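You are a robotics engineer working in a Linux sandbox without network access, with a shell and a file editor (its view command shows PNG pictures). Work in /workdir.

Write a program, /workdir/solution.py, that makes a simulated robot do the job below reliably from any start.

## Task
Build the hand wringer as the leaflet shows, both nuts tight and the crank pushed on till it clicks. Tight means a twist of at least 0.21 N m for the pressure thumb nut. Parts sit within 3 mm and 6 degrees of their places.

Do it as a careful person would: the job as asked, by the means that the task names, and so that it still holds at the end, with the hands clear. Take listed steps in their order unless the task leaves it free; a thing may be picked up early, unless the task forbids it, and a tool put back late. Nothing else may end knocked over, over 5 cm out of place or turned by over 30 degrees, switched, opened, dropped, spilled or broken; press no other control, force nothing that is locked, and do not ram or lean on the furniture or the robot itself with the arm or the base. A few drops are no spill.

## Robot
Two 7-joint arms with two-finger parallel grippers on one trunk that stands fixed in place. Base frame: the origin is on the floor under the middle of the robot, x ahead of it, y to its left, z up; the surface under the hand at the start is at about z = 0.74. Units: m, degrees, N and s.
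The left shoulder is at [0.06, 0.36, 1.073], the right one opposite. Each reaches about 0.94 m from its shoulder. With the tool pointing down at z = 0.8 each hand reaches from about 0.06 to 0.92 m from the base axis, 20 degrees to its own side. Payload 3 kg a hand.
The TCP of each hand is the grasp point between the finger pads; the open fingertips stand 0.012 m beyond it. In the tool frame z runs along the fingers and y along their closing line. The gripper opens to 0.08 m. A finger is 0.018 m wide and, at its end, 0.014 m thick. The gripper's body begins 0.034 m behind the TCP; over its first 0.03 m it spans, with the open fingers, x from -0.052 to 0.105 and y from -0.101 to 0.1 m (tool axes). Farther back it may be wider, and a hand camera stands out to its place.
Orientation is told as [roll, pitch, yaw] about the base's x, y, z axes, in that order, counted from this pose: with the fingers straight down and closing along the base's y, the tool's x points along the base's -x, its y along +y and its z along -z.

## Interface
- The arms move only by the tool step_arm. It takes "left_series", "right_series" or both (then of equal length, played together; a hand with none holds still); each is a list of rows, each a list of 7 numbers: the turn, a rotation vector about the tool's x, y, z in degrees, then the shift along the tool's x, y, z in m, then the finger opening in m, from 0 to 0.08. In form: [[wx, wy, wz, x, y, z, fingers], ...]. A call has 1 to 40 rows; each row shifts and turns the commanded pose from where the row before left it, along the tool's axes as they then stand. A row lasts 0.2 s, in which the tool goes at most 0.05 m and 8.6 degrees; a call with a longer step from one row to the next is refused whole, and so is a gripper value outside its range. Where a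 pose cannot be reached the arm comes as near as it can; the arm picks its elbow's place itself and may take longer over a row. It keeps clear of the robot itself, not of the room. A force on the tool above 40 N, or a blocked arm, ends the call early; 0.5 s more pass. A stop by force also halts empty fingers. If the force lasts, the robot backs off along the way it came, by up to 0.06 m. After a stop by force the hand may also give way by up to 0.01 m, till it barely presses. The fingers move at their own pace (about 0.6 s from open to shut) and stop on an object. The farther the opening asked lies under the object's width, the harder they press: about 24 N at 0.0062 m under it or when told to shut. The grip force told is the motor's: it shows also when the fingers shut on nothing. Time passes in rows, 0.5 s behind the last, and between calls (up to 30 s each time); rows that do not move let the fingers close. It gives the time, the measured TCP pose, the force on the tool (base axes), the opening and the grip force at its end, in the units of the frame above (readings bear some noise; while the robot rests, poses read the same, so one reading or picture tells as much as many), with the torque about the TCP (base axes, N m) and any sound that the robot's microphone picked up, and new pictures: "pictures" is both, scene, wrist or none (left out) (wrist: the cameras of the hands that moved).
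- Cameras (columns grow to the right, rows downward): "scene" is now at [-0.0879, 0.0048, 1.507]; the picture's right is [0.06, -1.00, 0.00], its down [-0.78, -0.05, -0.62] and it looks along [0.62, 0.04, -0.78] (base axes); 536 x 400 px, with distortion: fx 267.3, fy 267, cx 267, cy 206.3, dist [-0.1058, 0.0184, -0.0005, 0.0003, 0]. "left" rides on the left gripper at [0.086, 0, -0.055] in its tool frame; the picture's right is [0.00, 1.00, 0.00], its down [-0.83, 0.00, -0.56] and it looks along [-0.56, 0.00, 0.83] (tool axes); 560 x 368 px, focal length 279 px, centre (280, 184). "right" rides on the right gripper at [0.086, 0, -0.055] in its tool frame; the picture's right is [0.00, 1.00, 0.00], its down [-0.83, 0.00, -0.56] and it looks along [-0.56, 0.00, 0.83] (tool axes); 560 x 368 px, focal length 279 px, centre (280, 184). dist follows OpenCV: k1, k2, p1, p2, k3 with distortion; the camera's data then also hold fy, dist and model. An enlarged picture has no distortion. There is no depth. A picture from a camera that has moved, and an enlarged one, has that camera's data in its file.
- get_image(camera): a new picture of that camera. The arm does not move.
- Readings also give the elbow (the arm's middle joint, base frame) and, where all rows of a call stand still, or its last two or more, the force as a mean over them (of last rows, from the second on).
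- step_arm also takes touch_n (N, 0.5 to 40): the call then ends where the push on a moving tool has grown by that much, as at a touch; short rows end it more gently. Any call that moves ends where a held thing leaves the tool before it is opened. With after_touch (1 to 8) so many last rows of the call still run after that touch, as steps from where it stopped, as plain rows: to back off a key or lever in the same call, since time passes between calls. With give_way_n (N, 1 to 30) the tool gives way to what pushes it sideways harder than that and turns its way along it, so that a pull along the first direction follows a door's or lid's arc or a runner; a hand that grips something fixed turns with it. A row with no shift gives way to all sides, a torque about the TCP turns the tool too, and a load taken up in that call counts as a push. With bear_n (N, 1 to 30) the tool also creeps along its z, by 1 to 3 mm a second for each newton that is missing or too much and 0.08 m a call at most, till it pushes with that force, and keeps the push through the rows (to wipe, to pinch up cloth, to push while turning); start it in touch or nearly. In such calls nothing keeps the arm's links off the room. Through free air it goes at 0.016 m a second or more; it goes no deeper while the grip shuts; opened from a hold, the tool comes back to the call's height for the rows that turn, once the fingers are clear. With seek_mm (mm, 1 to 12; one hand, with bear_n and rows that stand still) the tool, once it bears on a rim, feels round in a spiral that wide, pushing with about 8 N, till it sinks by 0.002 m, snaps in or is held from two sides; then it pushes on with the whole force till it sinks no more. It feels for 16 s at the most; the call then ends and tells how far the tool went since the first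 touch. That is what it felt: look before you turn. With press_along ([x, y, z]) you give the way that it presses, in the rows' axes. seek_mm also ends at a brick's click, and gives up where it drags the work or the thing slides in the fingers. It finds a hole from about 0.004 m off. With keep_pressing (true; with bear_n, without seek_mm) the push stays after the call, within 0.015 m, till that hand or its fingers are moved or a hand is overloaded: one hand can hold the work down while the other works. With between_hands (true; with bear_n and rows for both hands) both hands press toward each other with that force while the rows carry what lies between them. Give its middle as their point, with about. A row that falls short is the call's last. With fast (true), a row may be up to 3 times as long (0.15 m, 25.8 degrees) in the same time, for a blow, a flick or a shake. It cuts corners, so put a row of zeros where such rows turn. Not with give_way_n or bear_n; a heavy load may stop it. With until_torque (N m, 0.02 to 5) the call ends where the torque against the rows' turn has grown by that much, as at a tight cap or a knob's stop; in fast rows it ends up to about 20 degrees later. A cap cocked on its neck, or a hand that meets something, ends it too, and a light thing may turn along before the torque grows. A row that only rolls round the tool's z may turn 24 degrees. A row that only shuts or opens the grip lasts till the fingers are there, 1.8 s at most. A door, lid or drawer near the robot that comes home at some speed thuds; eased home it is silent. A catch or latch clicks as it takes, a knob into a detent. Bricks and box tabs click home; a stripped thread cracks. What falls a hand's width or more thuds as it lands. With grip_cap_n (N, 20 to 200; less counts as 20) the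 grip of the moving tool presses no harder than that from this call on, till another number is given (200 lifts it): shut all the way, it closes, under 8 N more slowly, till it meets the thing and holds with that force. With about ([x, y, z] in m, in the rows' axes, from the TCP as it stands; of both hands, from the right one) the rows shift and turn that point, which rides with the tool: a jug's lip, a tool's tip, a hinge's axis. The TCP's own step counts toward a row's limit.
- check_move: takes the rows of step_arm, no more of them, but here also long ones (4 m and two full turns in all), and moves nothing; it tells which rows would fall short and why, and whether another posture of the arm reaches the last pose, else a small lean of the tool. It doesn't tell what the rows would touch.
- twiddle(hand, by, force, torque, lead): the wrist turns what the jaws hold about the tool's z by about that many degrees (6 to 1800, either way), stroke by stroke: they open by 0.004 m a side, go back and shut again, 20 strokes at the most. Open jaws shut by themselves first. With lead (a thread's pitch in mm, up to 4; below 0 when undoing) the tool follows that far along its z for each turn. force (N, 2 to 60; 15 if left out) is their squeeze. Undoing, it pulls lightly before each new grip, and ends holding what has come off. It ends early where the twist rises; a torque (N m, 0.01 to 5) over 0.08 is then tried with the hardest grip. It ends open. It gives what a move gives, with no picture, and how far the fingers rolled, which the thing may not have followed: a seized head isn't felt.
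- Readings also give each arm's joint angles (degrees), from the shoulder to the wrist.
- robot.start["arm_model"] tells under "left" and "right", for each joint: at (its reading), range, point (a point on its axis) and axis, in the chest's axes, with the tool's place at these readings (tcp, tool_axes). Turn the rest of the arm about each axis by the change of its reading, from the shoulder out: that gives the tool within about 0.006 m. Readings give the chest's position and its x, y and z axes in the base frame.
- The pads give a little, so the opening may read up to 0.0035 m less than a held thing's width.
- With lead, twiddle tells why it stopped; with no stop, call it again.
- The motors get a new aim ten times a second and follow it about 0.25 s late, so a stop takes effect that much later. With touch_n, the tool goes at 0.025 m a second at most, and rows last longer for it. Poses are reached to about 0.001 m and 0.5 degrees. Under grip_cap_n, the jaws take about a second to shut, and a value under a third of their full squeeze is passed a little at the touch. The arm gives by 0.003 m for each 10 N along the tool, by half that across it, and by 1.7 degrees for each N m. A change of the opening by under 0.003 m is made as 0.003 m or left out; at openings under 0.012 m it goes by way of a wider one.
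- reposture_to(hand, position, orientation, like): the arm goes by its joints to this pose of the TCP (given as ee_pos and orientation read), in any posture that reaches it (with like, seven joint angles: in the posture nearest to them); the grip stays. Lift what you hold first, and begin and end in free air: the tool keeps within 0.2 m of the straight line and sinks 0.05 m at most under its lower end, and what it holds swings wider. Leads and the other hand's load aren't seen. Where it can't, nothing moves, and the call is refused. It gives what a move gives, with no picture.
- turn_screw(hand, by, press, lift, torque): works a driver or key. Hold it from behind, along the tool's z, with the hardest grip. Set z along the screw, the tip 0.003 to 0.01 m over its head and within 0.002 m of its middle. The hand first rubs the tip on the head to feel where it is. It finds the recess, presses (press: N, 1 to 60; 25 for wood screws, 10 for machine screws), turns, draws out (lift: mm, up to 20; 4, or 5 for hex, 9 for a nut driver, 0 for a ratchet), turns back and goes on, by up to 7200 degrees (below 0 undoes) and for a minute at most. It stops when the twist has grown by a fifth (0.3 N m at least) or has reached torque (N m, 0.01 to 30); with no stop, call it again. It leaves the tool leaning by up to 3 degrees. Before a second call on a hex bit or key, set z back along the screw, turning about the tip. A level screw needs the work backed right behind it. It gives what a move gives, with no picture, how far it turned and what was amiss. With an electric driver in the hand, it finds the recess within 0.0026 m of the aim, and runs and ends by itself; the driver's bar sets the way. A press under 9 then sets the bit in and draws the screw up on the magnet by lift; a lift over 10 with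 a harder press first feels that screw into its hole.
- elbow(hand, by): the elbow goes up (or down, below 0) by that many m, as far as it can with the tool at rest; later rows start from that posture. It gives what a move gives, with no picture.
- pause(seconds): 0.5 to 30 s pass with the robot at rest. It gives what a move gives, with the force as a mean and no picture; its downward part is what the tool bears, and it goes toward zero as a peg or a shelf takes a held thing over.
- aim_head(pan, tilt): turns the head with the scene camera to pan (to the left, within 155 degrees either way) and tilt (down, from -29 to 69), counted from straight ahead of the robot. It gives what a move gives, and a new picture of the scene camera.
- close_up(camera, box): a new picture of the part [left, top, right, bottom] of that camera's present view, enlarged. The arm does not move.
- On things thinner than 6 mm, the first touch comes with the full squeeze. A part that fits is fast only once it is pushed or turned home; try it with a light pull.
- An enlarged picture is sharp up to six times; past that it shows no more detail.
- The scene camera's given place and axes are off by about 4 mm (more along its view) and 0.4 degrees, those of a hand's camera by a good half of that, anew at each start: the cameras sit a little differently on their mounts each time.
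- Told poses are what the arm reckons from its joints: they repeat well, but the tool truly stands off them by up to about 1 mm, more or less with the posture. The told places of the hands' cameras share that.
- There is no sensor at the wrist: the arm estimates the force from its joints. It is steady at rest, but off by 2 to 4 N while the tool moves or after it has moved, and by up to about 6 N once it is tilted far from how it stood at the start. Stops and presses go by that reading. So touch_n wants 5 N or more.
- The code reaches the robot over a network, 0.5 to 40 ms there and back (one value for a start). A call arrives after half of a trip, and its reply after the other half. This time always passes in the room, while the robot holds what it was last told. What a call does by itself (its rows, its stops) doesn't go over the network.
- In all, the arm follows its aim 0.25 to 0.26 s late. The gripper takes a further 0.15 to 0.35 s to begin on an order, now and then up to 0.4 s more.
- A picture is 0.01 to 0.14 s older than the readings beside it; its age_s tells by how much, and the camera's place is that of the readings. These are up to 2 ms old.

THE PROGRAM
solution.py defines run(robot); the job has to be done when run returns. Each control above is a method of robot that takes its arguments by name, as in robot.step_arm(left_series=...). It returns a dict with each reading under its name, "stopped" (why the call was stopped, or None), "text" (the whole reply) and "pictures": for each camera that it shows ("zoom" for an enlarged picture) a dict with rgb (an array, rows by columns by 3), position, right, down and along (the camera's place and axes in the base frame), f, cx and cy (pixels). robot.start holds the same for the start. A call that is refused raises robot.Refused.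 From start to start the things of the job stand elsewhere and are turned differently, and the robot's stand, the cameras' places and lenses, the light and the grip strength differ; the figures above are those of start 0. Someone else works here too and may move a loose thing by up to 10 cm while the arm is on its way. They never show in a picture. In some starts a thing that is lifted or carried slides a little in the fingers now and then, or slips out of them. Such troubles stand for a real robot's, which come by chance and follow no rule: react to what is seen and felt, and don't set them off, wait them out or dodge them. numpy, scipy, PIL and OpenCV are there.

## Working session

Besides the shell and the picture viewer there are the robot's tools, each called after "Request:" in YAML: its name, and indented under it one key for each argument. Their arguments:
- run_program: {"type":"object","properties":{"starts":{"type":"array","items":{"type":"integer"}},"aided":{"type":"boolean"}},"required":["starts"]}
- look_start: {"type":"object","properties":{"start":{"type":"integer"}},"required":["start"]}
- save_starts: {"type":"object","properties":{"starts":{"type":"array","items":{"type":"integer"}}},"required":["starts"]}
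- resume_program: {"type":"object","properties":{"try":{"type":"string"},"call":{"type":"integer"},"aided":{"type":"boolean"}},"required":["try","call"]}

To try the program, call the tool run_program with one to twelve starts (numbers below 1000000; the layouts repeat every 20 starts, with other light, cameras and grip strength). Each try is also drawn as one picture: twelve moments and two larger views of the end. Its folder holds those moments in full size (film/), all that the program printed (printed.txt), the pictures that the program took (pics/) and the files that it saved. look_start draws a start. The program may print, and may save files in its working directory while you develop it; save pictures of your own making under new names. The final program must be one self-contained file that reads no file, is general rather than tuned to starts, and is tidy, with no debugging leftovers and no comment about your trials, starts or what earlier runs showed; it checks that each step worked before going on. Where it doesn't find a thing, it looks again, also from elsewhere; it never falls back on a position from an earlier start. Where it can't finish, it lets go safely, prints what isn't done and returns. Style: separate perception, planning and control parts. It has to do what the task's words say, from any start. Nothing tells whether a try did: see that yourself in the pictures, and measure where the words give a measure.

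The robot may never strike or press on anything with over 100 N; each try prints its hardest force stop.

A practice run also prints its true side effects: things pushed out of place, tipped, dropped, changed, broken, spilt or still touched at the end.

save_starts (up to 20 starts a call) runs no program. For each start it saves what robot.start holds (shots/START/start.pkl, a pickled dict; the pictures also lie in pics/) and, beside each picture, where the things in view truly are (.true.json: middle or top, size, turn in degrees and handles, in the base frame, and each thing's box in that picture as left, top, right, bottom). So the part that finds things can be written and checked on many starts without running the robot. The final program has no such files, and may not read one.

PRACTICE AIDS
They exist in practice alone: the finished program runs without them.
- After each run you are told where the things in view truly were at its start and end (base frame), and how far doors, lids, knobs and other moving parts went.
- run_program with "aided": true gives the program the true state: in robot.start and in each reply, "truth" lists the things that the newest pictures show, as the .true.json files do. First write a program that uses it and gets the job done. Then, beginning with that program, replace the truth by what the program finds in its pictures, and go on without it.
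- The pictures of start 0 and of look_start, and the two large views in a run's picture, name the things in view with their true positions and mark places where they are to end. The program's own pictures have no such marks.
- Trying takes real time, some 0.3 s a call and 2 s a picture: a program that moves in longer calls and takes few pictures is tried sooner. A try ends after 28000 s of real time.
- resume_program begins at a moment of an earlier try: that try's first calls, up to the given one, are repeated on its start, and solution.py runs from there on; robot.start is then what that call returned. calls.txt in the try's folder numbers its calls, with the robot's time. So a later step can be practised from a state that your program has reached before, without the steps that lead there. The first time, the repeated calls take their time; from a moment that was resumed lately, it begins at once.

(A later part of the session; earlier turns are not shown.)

```bash
cd /workdir; cat src/00_geometry.py src/10_models.py
```

```text
"""Builds the hand wringer of the leaflet with a two-armed robot.

Sections: geometry, models, perception, planning, control, the job.
A pose is a 4x4 matrix in the base frame; lengths are in m unless a table says mm.
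"""
import contextlib
import heapq
import itertools
from dataclasses import dataclass, field, replace
from functools import cached_property

import cv2
import numpy as np
from scipy.optimize import least_squares
from scipy.spatial import cKDTree
from scipy.spatial.transform import Rotation

cv2.setNumThreads(1)

# ---------------------------------------------------------------- geometry

MM = 1e-3
X, Y, Z = np.eye(3)


def shift(vector):
    pose = np.eye(4)
    pose[:3, 3] = vector
    return pose


def turn(axis, degrees):
    pose = np.eye(4)
    pose[:3, :3] = cv2.Rodrigues(np.radians(degrees) * np.asarray(axis, float))[0]
    return pose


def at_mm(x=0.0, y=0.0, z=0.0):
    return shift(np.array([x, y, z]) * MM)


def inverse(pose):
    return np.linalg.inv(pose)


def apply(pose, points):
    return points @ pose[:3, :3].T + pose[:3, 3]


def unit(vectors):
    return vectors / (np.linalg.norm(vectors, axis=-1, keepdims=True) + 1e-12)


def moved_to(pose, position):
    result = pose.copy()
    result[:3, 3] = position
    return result


def raised(pose, height):
    return shift(Z * height) @ pose


def turned(pose, axis, degrees):
    """The pose turned about its own origin, round an axis given in the base frame."""
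    return moved_to(turn(axis, degrees) @ pose, pose[:3, 3])


def nudged(pose, step):
    """The pose after a step (shift, rotation vector) along the base axes."""
    return shift(step[:3]) @ turned(pose, step[3:], np.degrees(1.0))


def difference(pose, reference):
    """The step that takes reference to pose."""
    rotation = Rotation.from_matrix(pose[:3, :3] @ reference[:3, :3].T)
    return np.r_[pose[:3, 3] - reference[:3, 3], rotation.as_rotvec()]


def distance(pose, other):
    return float(np.linalg.norm(pose[:3, 3] - other[:3, 3]))


def angle(pose, other):
    cosine = (np.sum(pose[:3, :3] * other[:3, :3]) - 1) / 2
    return float(np.degrees(np.arccos(np.clip(cosine, -1, 1))))


def heading(vectors):
    return np.degrees(np.arctan2(vectors[..., 1], vectors[..., 0]))


def steps(low, high, step):
    """Evenly spaced values from low to high, no farther apart than step."""
    return np.linspace(low, high, int(np.ceil((high - low) / step - 1e-9)) + 1)


def grid(*axes):
    return np.stack(np.meshgrid(*axes, indexing="ij"), -1).reshape(-1, len(axes))


def thinned(array, count):
    return array[np.linspace(0, len(array) - 1, min(count, len(array))).astype(int)]


@dataclass(eq=False)
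class Solid:
    """A box, or (round) a cylinder along its own z."""
    pose: np.ndarray
    half: np.ndarray
    round: bool = False

    def placed(self, pose):
        return Solid(pose @ self.pose, self.half, self.round)

    def local(self, points):
        return (points - self.pose[:3, 3]) @ self.pose[:3, :3]

    def gap(self, points):
        """Signed distance of the points from the surface."""
        local = self.local(points)
        over = np.abs(local) - self.half
        if self.round:
            over = np.stack([np.hypot(local[:, 0], local[:, 1]) - self.half[0], over[:, 2]], 1)
        return np.linalg.norm(np.maximum(over, 0), axis=1) + np.minimum(over.max(1), 0)

    def hides(self, points, eye, grown):
        """Whether the solid lies between each point and the eye."""
        start, half = self.local(points), self.half + grown
        way = self.local(eye) - start + 1e-12
        low, high = (-half - start) / way, (half - start) / way
        enter, leave = np.minimum(low, high).max(1), np.maximum(low, high).min(1)
        if self.round:
            a = np.sum(way[:, :2] ** 2, 1)
            b = np.sum(way[:, :2] * start[:, :2], 1)
            square = b * b - a * (np.sum(start[:, :2] ** 2, 1) - half[0] ** 2)
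            root = np.sqrt(np.maximum(square, 0))
            enter, leave = np.maximum(enter, (-b - root) / a), np.minimum(leave, (-b + root) / a)
        return np.maximum(enter, 0) < np.minimum(leave, 1)

    def surface(self, spacing):
        """Points spread over the surface."""
        if self.round:
            around = steps(0, 2 * np.pi, min(spacing / self.half[0], np.pi / 4))[1:]
            turns, heights = grid(around, steps(-self.half[2], self.half[2], spacing)).T
            points = np.c_[self.half[0] * np.cos(turns), self.half[0] * np.sin(turns), heights]
        else:
            points = grid(*[steps(-h, h, spacing) for h in self.half])
            points = points[(np.abs(points) > self.half - 1e-9).any(1)]
        return apply(self.pose, points)

    def flanks(self, eye, spacing):
        """Points and tangents on the two lines that outline a cylinder seen from the eye."""
        seen, radius = self.local(eye), self.half[0]
        spread = np.arccos(min(1.0, radius / (np.hypot(seen[0], seen[1]) + 1e-9)))
        count = max(1, round(2 * self.half[2] / spacing))
        turns, heights = grid(np.arctan2(seen[1], seen[0]) + np.array([-spread, spread]),
                              ((np.arange(count) + 0.5) / count * 2 - 1) * self.half[2]).T
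        points = np.c_[radius * np.cos(turns), radius * np.sin(turns), heights]
        return np.c_[apply(self.pose, points), np.tile(self.pose[:3, 2], (len(points), 1))]


def hidden(points, eye, solids, grown=-0.3 * MM):
    """Which of the points the solids hide from the eye."""
    return sum((solid.hides(points, eye, grown) for solid in solids), np.zeros(len(points), bool))


def box(x, y, z):
    """A box from its ranges in mm."""
    ranges = np.array([x, y, z], float) * MM
    return Solid(shift(ranges.mean(1)), np.abs(ranges[:, 1] - ranges[:, 0]) / 2)


def cylinder(start, end, radius):
    """A cylinder between two points, in mm."""
    start, end = np.array(start, float) * MM, np.array(end, float) * MM
    pose = shift((start + end) / 2)
    pose[:3, :3] = Rotation.align_vectors([unit(end - start)], [Z])[0].as_matrix()
    return Solid(pose, np.array([radius * MM, radius * MM, np.linalg.norm(end - start) / 2]), True)


# ---------------------------------------------------------------- models (tables in mm)

TABLE_Z = 0.74
BOARD_THICKNESS = 9 * MM
BED_TOP = 20
ROD_X, ROD_Y, TALL_ROD, SHORT_ROD = 98, 18, 149, 136
HOLE = 4.6
DRIVE_AXIS = 57.5
CRANK_THROW = 43
HUB = at_mm(y=-CRANK_THROW)
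THREAD_PITCH = 1.25

# Colours are (log r/g, log g/b, log brightness) relative to the wood: mean, then spread.
WOOD = ((0.0, 0.0, 0.0), (0.04, 0.065, 0.35))
BLUE = ((-0.5, -0.58, -0.5), (0.17, 0.14, 0.5))
GREEN = ((-0.65, 0.11, -0.75), (0.25, 0.14, 0.6))
GREY = ((-0.08, -0.16, -0.4), (0.07, 0.08, 0.5))
TAN = ((0.07, 0.14, -0.1), (0.07, 0.1, 0.45))
BROWN = ((0.37, 0.06, -0.9), (0.15, 0.15, 0.5))
BLACK = ((-0.09, -0.19, -1.45), (0.1, 0.11, 0.45))
BRASS = ((0.2, 0.95, -0.7), (0.13, 0.3, 0.7))
RED = ((0.8, 0.08, -0.75), (0.2, 0.15, 0.5))
WHITE = ((-0.09, -0.17, 0.25), (0.06, 0.07, 0.3))
CREAM = ((-0.08, -0.09, 0.2), (0.06, 0.06, 0.35))
ORANGE = ((0.34, 0.36, -0.4), (0.12, 0.17, 0.5))
PAPER = ((-0.07, -0.14, 0.1), (0.06, 0.07, 0.35))


def polyline(corners, spacing):
    """Points and tangents along the corners."""
    corners = np.array(corners, float)
    along = np.r_[0, np.cumsum(np.linalg.norm(np.diff(corners, axis=0), axis=1))]
    marks = steps(0, along[-1], spacing)
    points = np.stack([np.interp(marks, along, column) for column in corners.T], 1)
    return np.c_[(points[1:] + points[:-1]) / 2 * MM, unit(np.diff(points, axis=0))]


def arc(centre, first, second, radius, spacing, span=360):
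    """Points and tangents on a circle that sets out from axis first toward axis second."""
    count = max(6, round(np.radians(span) * radius / spacing))
    turns = np.radians(span) * (np.arange(count)[:, None] + 0.5) / count
    points = np.array(centre) + radius * (np.cos(turns) * first + np.sin(turns) * second)
    return np.c_[points * MM, np.cos(turns) * second - np.sin(turns) * first]


def box_edges(x, y, z, spacing):
    corners = grid(x, y, z)
    return [polyline([a, b], spacing) for a, b in itertools.combinations(corners, 2) if np.sum(a != b) == 1]


@dataclass(eq=False)
class Shape:
    """A kind of thing. Its first solid is the one that bears its colour."""
    name: str
    colour: tuple
    solids: list
    edges: list
    spacing: float
    rests: list = field(default_factory=lambda: [np.eye(4)])
    twins: list = field(default_factory=lambda: [np.eye(4), turn(Z, 180)])
    axis: np.ndarray = None
    stand: float = 0.0

    def __post_init__(self):
        self.edges = np.vstack(self.edges)
        self.points = np.vstack([solid.surface(max(6, 2 * self.spacing) * MM) for solid in self.solids])
        self.size = float(np.ptp(self.points, axis=0).max())
        self.hull = self.solids[0].surface(self.size / 3)

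    def resting(self, rest, yaw, x, y, level):
        """The pose in which it lies on a level surface."""
        pose = turn(Z, yaw) @ rest
        return moved_to(pose, [x, y, level + self.stand - apply(pose, self.points)[:, 2].min()])

    def outline(self, pose, eye):
        """Points and tangents of the edges that show from the eye."""
        seen_from = apply(inverse(pose), eye)
        edges = np.vstack([self.edges] + [s.flanks(seen_from, self.spacing * MM) for s in self.solids if s.round])
        edges = edges[~hidden(edges[:, :3], seen_from, self.solids)]
        return apply(pose, edges[:, :3]), edges[:, 3:] @ pose[:3, :3].T

    def nearest_twin(self, pose, reference):
        """Of the poses in which it looks the same, the one turned least from the reference."""
        poses = [pose @ twin for twin in self.twins]
        if self.axis is not None:
            poses = [p @ turn(self.axis, np.degrees(difference(inverse(p) @ reference, np.eye(4))[3:] @ self.axis))
                     for p in poses]
        return min(poses, key=lambda p: angle(p, reference))

    @cached_property
    def attitudes(self):
        """All the different ways of lying on the table: pairs of a rest and a yaw."""
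        step = 12 if self.size < 0.1 else 5
        result = []
        for rest in self.rests:
            span = next(yaw for yaw in (step, 180, 360) if self.looks_alike(turn(Z, yaw) @ rest, rest))
            result += [(rest, yaw) for yaw in range(0, span, step)]
        return result

    def leaning(self, pose, most):
        """The resting pose tipped about its two level axes, by so many steps in all."""
        extents = np.ptp(self.points, axis=0)
        first, second = (index for index in range(3) if abs(pose[2, index]) < 0.5)
        strides = np.minimum(15, np.degrees(0.02 / extents[[second, first]]))
        counts = grid(*[range(-most, most + 1)] * 2)
        return [pose @ turn(np.eye(3)[first], a) @ turn(np.eye(3)[second], b)
                for a, b in counts[np.abs(counts).sum(1) <= most] * strides]

    def equivalents(self, pose):
        """Poses in which it looks the same, a round thing spun in steps from where its y axis is level."""
        poses = [pose @ twin for twin in self.twins]
        if self.axis is None:
            return poses
        return [p @ turn(self.axis, heading(np.array([p[2, :3] @ np.cross(self.axis, Y), -p[2, 1]])) + spin)
                for p in poses for spin in range(0, 360, 15)]

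    def tumbles(self, pose):
        """The quarter turns that would bring it the right way up."""
        return round(1 - max(twin[2, 2] for twin in self.equivalents(pose)))

    def looks_alike(self, pose, other, within=1.0):
        return angle(self.nearest_twin(pose, other), other) < within


FLIPS = [np.eye(4), turn(Z, 180), turn(X, 180), turn(Y, 180)]


def make_block(name, colour, thickness, height, grooves):
    """A block with x across its thickness; grooves lists its grooved faces (+1 top, -1 bottom)."""
    half, top, edges = thickness / 2, height / 2, []
    for face in (-1, 1):
        z, gap = face * top, 7.3 if face in grooves else 0
        for side in (-1, 1):
            edges += [polyline([(-half, side * 27, z), (half, side * 27, z)], 1.5),
                      polyline([(face * half, side * 27, -top), (face * half, side * 27, top)], 1.5),
                      arc((0, side * ROD_Y, z), X, Y, HOLE, 1.2)]
            edges += [polyline([(x, side * gap, z), (x, side * 27, z)], 1.5) for x in (-half, half)]
            if gap:
                edges += [polyline([(-half, side * gap, z), (half, side * gap, z)], 3),
                          arc((side * half, 0, z), Y, -face * Z, 6, 1.5, 180)]
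    either_way_up = len(grooves) != 1
    rests = [np.eye(4), turn(Y, 90), turn(X, 90)] + ([] if either_way_up else [turn(X, 180)])
    return Shape(name, colour, [box((-half, half), (-27, 27), (-top, top))], edges, 1.5, rests,
                 FLIPS if either_way_up else FLIPS[:2])


def make_roller(name, colour, long_end):
    """A roller along x, its longer shaft toward +x."""
    solids = [cylinder((-66, 0, 0), (66, 0, 0), 18)]
    edges = []
    for side, end in ((-1, 109), (1, long_end)):
        solids += [cylinder((side * 66, 0, 0), (side * 88, 0, 0), 8),
                   cylinder((side * 88, 0, 0), (side * (end - 0.5), 0, 0), 4.9)]
        edges += [arc((side * x, 0, 0), Y, Z, r, 1.0) for x, r in ((67.8, 16.8), (88, 7.9), (end - 0.2, 4.2))]
    return Shape(name, colour, solids, edges, 3, twins=FLIPS[:2 if long_end == 109 else 1], axis=X)


def make_bed():
    """The bed, with its origin on the table under its middle and the tall rods at (+, +) and (-, -)."""
    slab = (-114.6, 114.6), (-49.6, 49.6), (4.8, 19.1)
    solids, edges = [box(*slab)], box_edges(*slab, 3)
    for x, y in grid((-ROD_X, ROD_X), (-ROD_Y, ROD_Y)):
        top, tip, taper = (TALL_ROD, 3, 1) if x * y > 0 else (SHORT_ROD, 2, 5)
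        solids.append(cylinder((x, y, BED_TOP), (x, y, top - taper), 3.9))
        edges.append(arc((x, y, top + 0.2), X, Y, tip, 1.0))
    return Shape("bed", GREEN, solids, edges, 3, stand=4.8 * MM)


def make_tray():
    edges = []
    for side in (-1, 1):
        for inset, z in ((0.2, 7.3), (0.2, -4.5)):
            edges += [polyline([(-63, side * (28 - inset), z), (63, side * (28 - inset), z)], 3),
                      polyline([(side * (70 - inset), -21, z), (side * (70 - inset), 21, z)], 1.0)]
    return Shape("drip tray", WHITE, [box((-69.8, 69.8), (-27.8, 27.8), (-4.5, 7.3))], edges, 3, stand=3 * MM)


def make_bar():
    slab = (-111.8, 111.8), (-26.9, 26.9), (-5.9, 5.9)
    holes = [arc(centre, X, Y, HOLE, 1.0) for centre in grid((-ROD_X, ROD_X), (-ROD_Y, ROD_Y), (-6, 6))]
    return Shape("top bar", GREEN, [box(*slab)], box_edges(*slab, 3) + holes, 3, twins=FLIPS)


def make_nut():
    """A knurled disc with a boss under it."""
    solids = [cylinder((0, 0, -3), (0, 0, 7), 14.9), cylinder((0, 0, -7), (0, 0, -3), 8.6)]
    edges = [arc((0, 0, z), X, Y, r, gap) for r, z, gap in
             ((4.3, 7, 0.5), (14.9, 7, 1), (14.9, -3, 1), (8.6, -7, 1), (4.3, -7, 0.5))]
    return Shape("thumb nut", BRASS, solids, edges, 1.0, [np.eye(4), turn(X, 90), turn(X, 180)], [np.eye(4)], Z)


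def make_crank():
    """The crank, with its origin in the middle of the handle and the hub's mouth toward -x."""
    hub = -CRANK_THROW
    solids = [cylinder((-18.5, 0, 0), (18.5, 0, 0), 10.5), cylinder((-53.5, hub, 0), (-23.9, hub, 0), 10.4),
              box((-29.3, -23.9), (hub, 0), (-6.5, 6.5)), cylinder((-29.3, 0, 0), (-23.9, 0, 0), 8)]
    edges = [arc((x, y, 0), Y, Z, r, 1.2) for x, y, r in
             ((-53.5, hub, 10.4), (-53.5, hub, 5.4), (-23.9, hub, 10.4), (-29.3, 0, 8), (-18.5, 0, 10.5), (18.5, 0, 10.5))]
    edges += [polyline([(x, hub + 9, z), (x, -6, z)], 1.5) for x, z in grid((-29.3, -23.9), (-6.5, 6.5))]
    return Shape("crank", ORANGE, solids, edges, 1.5, [np.eye(4), turn(X, 180)], [np.eye(4)])


def make_leaflet():
    """The leaning card, its origin at the middle of its foot; it faces -x."""
    lean, ranges = turn(Y, 32), ((0, 2), (-211, 211), (0, 322))
    edges = np.vstack(box_edges(*ranges, 5))
    edges = np.c_[apply(lean, edges[:, :3]), edges[:, 3:] @ lean[:3, :3].T]
    return Shape("leaflet", PAPER, [box(*ranges).placed(lean)], [edges], 5, twins=[np.eye(4)])


BED, TRAY, BAR, NUT, CRANK = make_bed(), make_tray(), make_bar(), make_nut(), make_crank()
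LEAFLET = make_leaflet()
LOWER = make_block("lower bearing block", GREY, 17.8, 38, (1,))
MIDDLE = make_block("middle bearing block", TAN, 18, 36, (-1, 1))
UPPER = make_block("top bearing block", BROWN, 18, 18, (-1,))
BUFFER = make_block("rubber buffer", BLACK, 17.9, 12, ())
SQUEEZED = {BUFFER: make_block("rubber buffer", BLACK, 17.3, 12, ())}
DRIVE_ROLLER = make_roller("cream drive roller", CREAM, 125)
TOP_ROLLER = make_roller("red top roller", RED, 109)
BLOCKS = (LOWER, MIDDLE, UPPER, BUFFER)
ROLLERS = (DRIVE_ROLLER, TOP_ROLLER)
KIT = {BED: 1, BAR: 1, TOP_ROLLER: 1, NUT: 2, CRANK: 1, UPPER: 2, BUFFER: 2, TRAY: 1, DRIVE_ROLLER: 1, MIDDLE: 2, LOWER: 2}

# The hand in its tool frame.
HAND_BODY = [box((-21, 21), (-102, 102), (-52, -34)), box((-26, 30), (-104, 104), (-106, -52)),
             box((-52, -26), (-45, 45), (-94, -54)), box((72, 112), (-15, 15), (-88, -48)),
             box((30, 72), (-7, 7), (-100, -70)), box((-25, 25), (-95, 95), (-165, -106)),
             cylinder((0, 0, -165), (0, 0, -106), 45), cylinder((0, 0, -300), (0, 0, -165), 55)]
HAND_PROFILE = np.array([(112, -48), (21, -34), (-21, -34), (-52, -54)]) * MM


def fingers(opening):
    inner = opening / MM / 2
    return [box((-half, half), (side * (inner + near), side * (inner + far)), z) for side in (-1, 1)
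            for half, near, far, z in ((9, 0, 14.5, (-6, 12)), (10, 3, 19, (-16, -6)), (11, 10, 26, (-34, -16)))]


@dataclass(eq=False)
class Thing:
    """One thing on the table, where it was last seen. It is fixed once it is in its place."""
    shape: Shape
    pose: np.ndarray
    quality: float = 0.0
    fixed: bool = False

    def solids(self):
        return [solid.placed(self.pose) for solid in self.shape.solids]

    def points(self):
        return apply(self.pose, self.shape.points)


def standing(bed):
    """The bed's pose with any measured tilt and height taken out."""
    return shift([*bed[:2, 3], TABLE_Z]) @ turn(Z, heading(bed[:3, 0]))


def solids_of(things):
    return [solid for thing in things for solid in thing.solids()]


@dataclass(eq=False)
class Seat:
    """A part's place in the bed's frame. Along the way out, it is free from lead on and caught below catch."""
    shape: Shape
    pose: np.ndarray
    lead: float
    catch: float
    way_out: np.ndarray = field(default_factory=lambda: Z)
    part: Thing = None

    def accepts(self, offset):
        near = np.linalg.norm(offset[:3]) < (3 if self.shape is TRAY else 2.6) * MM
        return near and np.linalg.norm(offset[3:]) < np.radians(5) and not self.is_propped(offset)

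    def has_caught(self, pose):
        """Whether a part that has this pose in the bed's frame is on its way into the seat."""
        anchor = HUB if self.shape is CRANK else np.eye(4)
        offset = ((pose - self.pose) @ anchor)[:3, 3]
        return np.linalg.norm(offset - np.clip(offset @ self.way_out, 0, self.lead) * self.way_out) < 4 * MM

    def is_propped(self, offset):
        """Whether a roller's shoulder holds the part up: the roller itself, or a block on it."""
        return self.shape in (*ROLLERS, MIDDLE, UPPER) and 1.4 * MM < offset[2] < 10 * MM

    def perches(self):
        """The offsets at which the part may have come to rest, home first."""
        propped = [at_mm(-side * 1.2, 0, 2.3) @ turn(Y, side * 1.3) for side in (-1, 1) if self.shape in ROLLERS]
        return [shift(height * Z) for height in np.arange(0, self.lead + 0.01, 0.01)] + propped

    def poses(self, bed):
        if self.shape is CRANK:
            return [bed @ self.pose @ HUB @ turn(X, spin) @ inverse(HUB) for spin in (0, 180)]
        return self.shape.equivalents(bed @ self.pose)


def make_steps():
    """The seats in the leaflet's order, those of one kind together; the crank's end of the bed is +x."""
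    def blocks(shape, bottom):
        height = shape.solids[0].half[2] / MM
        return [Seat(shape, at_mm(end * ROD_X, 0, bottom + height), (TALL_ROD - bottom) * MM,
                     (SHORT_ROD - 8 - bottom) * MM) for end in (-1, 1)]

    def long_part(shape, height, lead, catch):
        return [Seat(shape, at_mm(z=height), lead * MM, catch * MM)]

    nuts = [Seat(NUT, at_mm(end * ROD_X, end * ROD_Y, 143), 13 * MM, 10.5 * MM) for end in (-1, 1)]
    crank = [Seat(CRANK, at_mm(108 + 53.5, CRANK_THROW, DRIVE_AXIS), 17 * MM, 10 * MM, X)]
    return [blocks(LOWER, BED_TOP), long_part(TRAY, BED_TOP + 7.5, 4, 2.5), long_part(DRIVE_ROLLER, DRIVE_AXIS, 9, 2.5),
            blocks(MIDDLE, 58), long_part(TOP_ROLLER, 94, 9, 2.5), blocks(UPPER, 94), blocks(BUFFER, 112),
            long_part(BAR, 130, TALL_ROD - 124, 5), nuts, crank]
```

```bash
cd /workdir; cat src/20_vision.py
```

```text
# ---------------------------------------------------------------- perception: pictures and model fits

def colour_features(rgb):
    logs = np.log(cv2.GaussianBlur(rgb, (0, 0), 0.8) + 4)
    return np.dstack([logs[..., 0] - logs[..., 1], logs[..., 1] - logs[..., 2], logs.mean(2)])


def likeness(features, colour):
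    mean, spread = np.float32(colour[0]), np.float32(colour[1])
    return np.exp(-0.5 * np.sum(((features - mean[:features.shape[2]]) / spread[:features.shape[2]]) ** 2, 2))


def gradient_products(rgb):
    logs = np.log(cv2.GaussianBlur(rgb, (0, 0), 1.0) + 25)
    gx, gy = (cv2.Sobel(logs, cv2.CV_32F, *order) / 8 for order in ((1, 0), (0, 1)))
    return np.sum(gx * gx, 2), np.sum(gx * gy, 2), np.sum(gy * gy, 2)


def wood_tint(rgb):
    """The hue of the table's wood in a picture that shows much of it."""
    features = colour_features(rgb)[::4, ::4]
    red, yellow, light = features.transpose(2, 0, 1)
    woody = (red > 0.06) & (red < 0.35) & (yellow > 0.14) & (yellow < 0.5) & (light > 4.5)
    return np.median(features[woody], 0)[:2] if woody.any() else np.float32([0.16, 0.27])


class View:
    """A picture with its camera's pose; blinds are the solids of the hand in front of it."""

    def __init__(self, rgb, lens, camera, blinds, tint):
        self.rgb, self.camera, self.blinds, self.tint = rgb.astype(np.float32), camera, blinds, tint
        self.f, self.centre = lens[0], np.array(lens[1:]) - 0.5
        self.eye = camera[:3, 3]
        self.extent = np.array(rgb.shape[1::-1])
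        self.cache = {}

    def remount(self, correction):
        self.camera = self.camera @ correction
        self.eye = self.camera[:3, 3]

    def cached(self, key, make):
        """Keeps the layers that were used last."""
        value = self.cache.pop(key) if key in self.cache else make()
        self.cache = {**dict(list(self.cache.items())[-9:]), key: value}
        return value

    def to_camera(self, points):
        return (points - self.eye) @ self.camera[:3, :3]

    def project(self, points):
        local = self.to_camera(points)
        return self.f * local[..., :2] / np.maximum(local[..., 2:], 1e-3) + self.centre

    def shows(self, pixels, border=2):
        return np.all((pixels >= border) & (pixels < self.extent - 1 - border), -1)

    def pixels_per_metre(self, point):
        return self.f / max(0.03, self.to_camera(point)[2])

    def normals(self, points, tangents):
        along = unit(self.project(points + 1e-4 * tangents) - self.project(points))
        return np.c_[-along[:, 1], along[:, 0]]

    def silhouette(self, solids, grown=0):
        """A mask of the pixels that the solids cover."""
        mask = np.zeros(self.rgb.shape[:2], np.uint8)
        for solid in solids:
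            points = solid.surface(solid.half.max())
            points = points[self.to_camera(points)[:, 2] > 0.01]
            if len(points) > 2:
                cv2.fillConvexPoly(mask, cv2.convexHull(np.round(self.project(points)).astype(np.int32)), 1)
        return cv2.dilate(mask, np.ones((2 * grown + 1,) * 2, np.uint8)) > 0

    @property
    def clear(self):
        """Where the fingers do not cover the picture."""
        return self.cached("clear", lambda: ~self.silhouette(self.blinds, 3))

    @property
    def features(self):
        """Colours relative to the wood, with the uneven light taken out."""
        def make():
            features = colour_features(self.rgb) - np.float32([*self.tint, 0])
            small = features[::8, ::8]
            wood, blue = (likeness(small[..., :2], colour) * self.clear[::8, ::8] for colour in (WOOD, BLUE))
            light, weight = wood * small[..., 2] + blue * (small[..., 2] - BLUE[0][2]), wood + blue
            overall = (light.sum() + 5.0) / (weight.sum() + 1)
            light, weight = (cv2.GaussianBlur(a.astype(np.float32), (0, 0), 6) for a in (light, weight))
            features[..., 2] -= cv2.resize((light + 0.02 * overall) / (weight + 0.02), tuple(self.extent))
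            return features
        return self.cached("features", make)

    def colour_map(self, colour):
        """How likely each pixel has this colour rather than that of the table or a board."""
        def make():
            ground = self.cached("ground", lambda: [likeness(self.features, c) for c in (WOOD, BLUE)])
            own = likeness(self.features, colour)
            others = sum(g for g, c in zip(ground, (WOOD, BLUE)) if c is not colour)
            return (own / (own + others + 0.04) * self.clear).astype(np.float32)
        return self.cached(colour, make)

    @property
    def detail(self):
        """How much the surroundings of each pixel have edges that run more than one way (0 to 1)."""
        def make():
            xx, xy, yy = (cv2.GaussianBlur(a * self.clear, (0, 0), 10) for a in gradient_products(self.rgb))
            weaker = np.maximum(xx + yy - np.hypot(xx - yy, 2 * xy), 0) / 2
            return weaker / (weaker + 0.025 ** 2)
        return self.cached("detail", make)

    def edge_maps(self, corner, far_corner, pooling):
        """Edge strength in eight directions over a part of the picture, pooled and blurred."""
        xx, xy, yy = gradient_products(self.rgb[corner[1]:far_corner[1], corner[0]:far_corner[0]])
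        power = np.hypot(xx - yy, 2 * xy)
        strength, direction = power / (power + 0.035 ** 2), np.arctan2(2 * xy, xx - yy) * np.float32(4 / np.pi)
        maps = []
        for index in range(8):
            layer = strength * np.clip(1.6 - np.abs((direction - index + 4) % 8 - 4), 0, 1)
            layer = cv2.dilate(layer, np.ones((pooling | 1,) * 2, np.uint8))[pooling // 2::pooling, pooling // 2::pooling]
            maps.append(cv2.GaussianBlur(layer, (0, 0), 0.7))
        return np.array(maps)

    def find_edges(self, pixels, normals, reach):
        """Offset along each normal to the likeliest edge within reach, and its strength (0 to 1)."""
        step = max(0.5, reach / 12)
        offsets = step * np.arange(-int(reach / step) - 3, int(reach / step) + 4)
        blur = max(0.7, round(step))
        smooth = self.cached(("smooth", blur), lambda: cv2.GaussianBlur(self.rgb, (0, 0), blur))
        lines = pixels[:, None] + offsets[:, None] * normals[:, None]
        sideways = np.c_[normals[:, 1], -normals[:, 0]][:, None]
        profile = sum(cv2.remap(smooth, (lines + k * sideways).astype(np.float32), None, cv2.INTER_LINEAR,
                                borderMode=cv2.BORDER_REPLICATE) for k in (-1.2, 0, 1.2)) / 3
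        slope = np.linalg.norm(profile[:, 4:] - profile[:, :-4], axis=2) / (4 * step)
        before, peak, after = slope[:, :-2], slope[:, 1:-1], slope[:, 2:]
        contrast = peak * max(1.0, step) / (profile[:, 3:-3].mean(2) + 25)
        strength = contrast ** 2 / (contrast ** 2 + 0.04 ** 2) * ((peak >= before) & (peak > after))
        best = np.argmax(strength * contrast ** 0.25 * np.exp(-0.5 * (offsets[3:-3] / (0.7 * reach)) ** 2), 1)
        chosen = np.arange(len(best)), best
        fraction = 0.5 * (before - after)[chosen] / np.minimum((before - 2 * peak + after)[chosen], -1e-6)
        return offsets[3:-3][best] + step * np.clip(fraction, -0.5, 0.5), strength[chosen]


def visible_outline(view, shape, pose, others=()):
    points, tangents = shape.outline(pose, view.eye)
    seen = view.shows(view.project(points), 4) & ~hidden(points, view.eye, (*view.blinds, *others), 0.4 * MM)
    return points[seen], tangents[seen]


def colour_probes(view, shape, pose, margin, shares=(0.45, 0.8)):
    """Points that show within the coloured solid's silhouette, and others just round it."""
    points = apply(pose, shape.hull)
    rim = points[cv2.convexHull(view.project(points).astype(np.float32), returnPoints=False).ravel()]
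    rim = polyline(np.vstack([rim, rim[:1]]) / MM, shape.size / MM / 10)
    middle, sight = rim[:, :3].mean(0), unit(rim[:, :3] - view.eye)
    outward = unit(np.cross(rim[:, 3:], sight))
    outward *= np.sign(np.sum(outward * (rim[:, :3] - middle), 1))[:, None]
    inside = np.vstack([middle + share * (rim[:, :3] - middle) for share in shares])
    return inside, rim[:, :3] + margin * outward


def clutter(view, shape, pose, others):
    """How much of the silhouette has edges where the model has none."""
    def strength():
        xx, xy, yy = gradient_products(cv2.GaussianBlur(view.rgb, (0, 0), 1.5))
        return (xx + yy) ** 2 / ((xx + yy) ** 2 + 0.04 ** 4)

    points = colour_probes(view, shape, pose, 0, steps(0.15, 0.95, 0.07))[0]
    pixels, outline = view.project(points), cKDTree(view.project(shape.outline(pose, view.eye)[0]))
    plain = outline.query(pixels)[0] > (1.2 + shape.spacing / 2) * MM * view.pixels_per_metre(pose[:3, 3])
    plain &= view.shows(pixels) & ~hidden(points, view.eye, (*view.blinds, *others), 1.5 * MM)
    column, row = np.round(pixels[plain]).astype(int).T
    return view.cached("strength", strength)[row, column].sum() / (len(row) + 10)


def scan(view, shape, poses, shifts, tolerance, colour_weight=1.0, others=()):
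    """For each pose the shift that matches the picture best: a list of (score, pose), best first."""
    scale = view.pixels_per_metre(poses[0][:3, 3])
    pooling = max(1, round(tolerance * scale / 1.5))
    corners = np.vstack([apply(pose, thinned(shape.points, 60)) for pose in poses])
    reach = np.linalg.norm(shifts, axis=1).max() * scale * 1.3 + 6 * pooling + 10
    corner = np.clip(view.project(corners).min(0) - reach, 0, view.extent - 1).astype(int)
    far_corner = np.clip(view.project(corners).max(0) + reach, 0, view.extent).astype(int)
    if np.any(far_corner - corner < 4 * pooling):
        return []
    edges = view.edge_maps(corner, far_corner, pooling)
    pooled = np.s_[corner[1] + pooling // 2:far_corner[1]:pooling, corner[0] + pooling // 2:far_corner[0]:pooling]
    clear = np.pad(view.clear[pooled], 1).astype(np.float32)
    colour = np.pad(view.colour_map(shape.colour)[pooled], 1) if colour_weight else clear
    edges = np.pad(edges, ((0, 0), (1, 1), (1, 1))) * clear
    offsets = (shifts @ view.camera[:3, :3]).astype(np.float32)[:, None]
    origin = ((view.centre - corner - pooling // 2) / pooling + 1.5).astype(np.float32)

    def mean_at(layers, points, first=0):
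        local = view.to_camera(points).astype(np.float32) + offsets
        zoom = np.float32(view.f / pooling) / np.maximum(local[..., 2], 0.01)
        column = np.clip((local[..., 0] * zoom + origin[0]).astype(np.int32), 0, clear.shape[1] - 1)
        row = np.clip((local[..., 1] * zoom + origin[1]).astype(np.int32), 0, clear.shape[0] - 1)
        index = row * clear.shape[1] + column
        return layers.take(index + first * clear.size).sum(1) / (clear.take(index).sum(1) + 0.1 * len(points))

    results = []
    for pose in poses:
        points, tangents = shape.outline(pose, view.eye)
        seen = np.flatnonzero(~hidden(points, view.eye, others))
        distinct = np.unique(np.round(view.project(points[seen]) / pooling) @ [1, 1e4], return_index=True)[1]
        seen = thinned(seen[np.sort(distinct)], 160)
        points, tangents = points[seen], tangents[seen]
        if len(points) < 10:
            continue
        normals = view.normals(points, tangents)
        score = mean_at(edges, points, np.round(np.arctan2(normals[:, 1], normals[:, 0]) * 8 / np.pi).astype(int) % 8)
        if colour_weight:
            inside, outside = colour_probes(view, shape, pose, 0.8 * tolerance + 1.5 * MM)
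            score = score + colour_weight * (mean_at(colour, inside) - 0.7 * mean_at(colour, outside))
        results.append((float(score.max()), shift(shifts[score.argmax()]) @ pose))
    return sorted(results, key=lambda result: -result[0])


def stiffness(shifts_mm, turns_degrees, frame=np.eye(4)):
    """Weights that hold a fit to its prior, from the spreads along and about the frame's axes."""
    spreads = np.r_[np.broadcast_to(shifts_mm, 3) * MM, np.radians(np.broadcast_to(turns_degrees, 3))]
    axes = np.kron(np.eye(2), frame[:3, :3])
    return axes @ np.diag(spreads ** -2.0) @ axes.T


@dataclass(eq=False)
class Fit:
    """A fitted pose; support is the share of its edges found, weights its inverse covariance."""
    pose: np.ndarray
    support: float = 0.0
    count: int = 0
    weights: np.ndarray = None


def refine(views, shape, pose, hold, reach, prior=None, others=()):
    """Draws the model's edges onto those in the pictures, starting within reach (m) of them."""
    prior = pose if prior is None else prior
    for share in (1.0, 0.7, 0.45, 0.25, 0.1, 0.0):
        slopes, misses, trusts, scales = [], [], [], []
        for view in views:
            points, tangents = visible_outline(view, shape, pose, others)
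            if len(points) < 5:
                continue
            scale = view.pixels_per_metre(pose[:3, 3])
            pixels_reach = max(share * reach * scale, 2.5, 0.6 * MM * scale)
            normals, local = view.normals(points, tangents), view.to_camera(points)
            miss, strength = view.find_edges(view.project(points), normals, pixels_reach)
            across = np.c_[normals, -np.sum(normals * local[:, :2], 1) / local[:, 2]] * view.f / local[:, 2:]
            across = across @ view.camera[:3, :3].T
            slopes.append(np.c_[across, np.cross(points - pose[:3, 3], across)])
            misses.append(miss)
            trusts.append(strength)
            scales.append(np.full(len(miss), pixels_reach / 3))
        if not slopes:
            return Fit(pose)
        slopes, misses, trusts, scales = map(np.concatenate, (slopes, misses, trusts, scales))
        step, off = np.zeros(6), difference(pose, prior)
        for widening in (3, 1.5, 1, 1):
            weight = trusts / (1 + ((misses - slopes @ step) / (widening * scales)) ** 2) ** 2 / (1.5 * scales) ** 2
            weights = slopes.T @ (slopes * weight[:, None])
            step = np.linalg.solve(weights + hold, slopes.T @ (weight * misses) - hold @ off)
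        pose = nudged(pose, step)
    found = trusts * np.exp(-0.5 * ((misses - slopes @ step) / (1.5 * scales)) ** 2)
    return Fit(pose, float(found.mean()), len(found), weights)


def track(views, shape, pose, shifts_mm, turns_degrees, frame=np.eye(4), others=()):
    """Fits the shape near the pose, searching twice as far as the spreads along and about the frame's axes."""
    windows = 2 * MM * np.broadcast_to(shifts_mm, 3)
    tolerance = max(MM, windows.max() / 8)
    shifts = grid(*[steps(-w, w, tolerance) if w > 2.5 * MM else [0] for w in windows]) @ frame[:3, :3].T
    loosest = np.argmax(turns_degrees)
    swing, step = 2 * turns_degrees[loosest], np.degrees(3 * tolerance / shape.size)
    poses = [turned(pose, frame[:3, loosest], a) for a in (steps(-swing, swing, step) if swing > step else [0])]
    starts = [pose] + [start for _, start in scan(views[0], shape, poses, shifts, tolerance, 0, others)[:2]]
    hold = stiffness(shifts_mm, turns_degrees, frame)
    fits = [refine(views, shape, start, hold, 1.5 * tolerance, pose, others) for start in starts]
    return max(fits, key=lambda fit: fit.support + 0.03 * (fit is fits[0]))


def tempered(view, shape, seen, expected, pivot):
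    """The seen pose drawn toward the expected one in depth and about the pivot axis, as far as they agree otherwise."""
    middle = visible_outline(view, shape, seen)[0].mean(0)
    sight, change = unit(middle - view.eye), expected @ inverse(seen)
    offset, swing = apply(change, middle) - middle, difference(change, np.eye(4))[3:] @ pivot
    aside = np.linalg.norm(np.cross(offset, sight))
    trust = 0.85 / (1 + (aside / (1.5 * MM)) ** 4 + (swing * shape.size / (4.5 * MM)) ** 4)
    return nudged(shift(middle), trust * np.r_[(offset @ sight) * sight, swing * pivot]) @ shift(-middle) @ seen


def over(place, seen, eye):
    """The seen pose slid along the line of sight, where a picture tells least, to stand over or on the place."""
    sight, offset = unit(seen[:3, 3] - eye), (seen - place)[:3, 3]
    slide = -(offset[:2] @ sight[:2]) / (sight[:2] @ sight[:2] + 0.06)
    return shift(np.clip(slide, -5 * MM, 5 * MM) * sight) @ seen


def hand_eye(views, bed):
    """The correction to a camera's told pose that makes its pictures of the bed agree, and the bed's pose."""
    fits = [track([view], BED, bed, (6, 6, 4), (0.4, 0.4, 1.5)) for view in views]
    pairs = [(view, refine([view], BED, fit.pose, stiffness(6, 2), 2 * MM)) for view, fit in zip(views, fits)]
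    pairs = [(view, fit) for view, fit in pairs if fit.support > 0.55]
    arm_error = np.linalg.inv(stiffness(0.5, 0.08))
    roots = [np.linalg.cholesky(np.linalg.inv(np.linalg.inv(fit.weights + np.eye(6)) + arm_error)).T for _, fit in pairs]
    spreads = np.r_[np.array([3, 3, 4]) * MM, np.radians([0.3, 0.3, 0.3]), np.array([10, 10, 0.5]) * MM, np.radians(3)]

    def unpack(scaled):
        values = scaled * spreads
        return nudged(np.eye(4), values[:6]), nudged(bed, np.r_[values[6:9], 0, 0, values[9]])

    def misfit(scaled):
        correction, pose = unpack(scaled)
        return np.concatenate([root @ difference(view.camera @ correction @ inverse(view.camera) @ fit.pose, pose)
                               for (view, fit), root in zip(pairs, roots)] + [scaled])

    return unpack(least_squares(misfit, np.zeros(10), loss="soft_l1", f_scale=2).x) if len(pairs) > 1 else None
```

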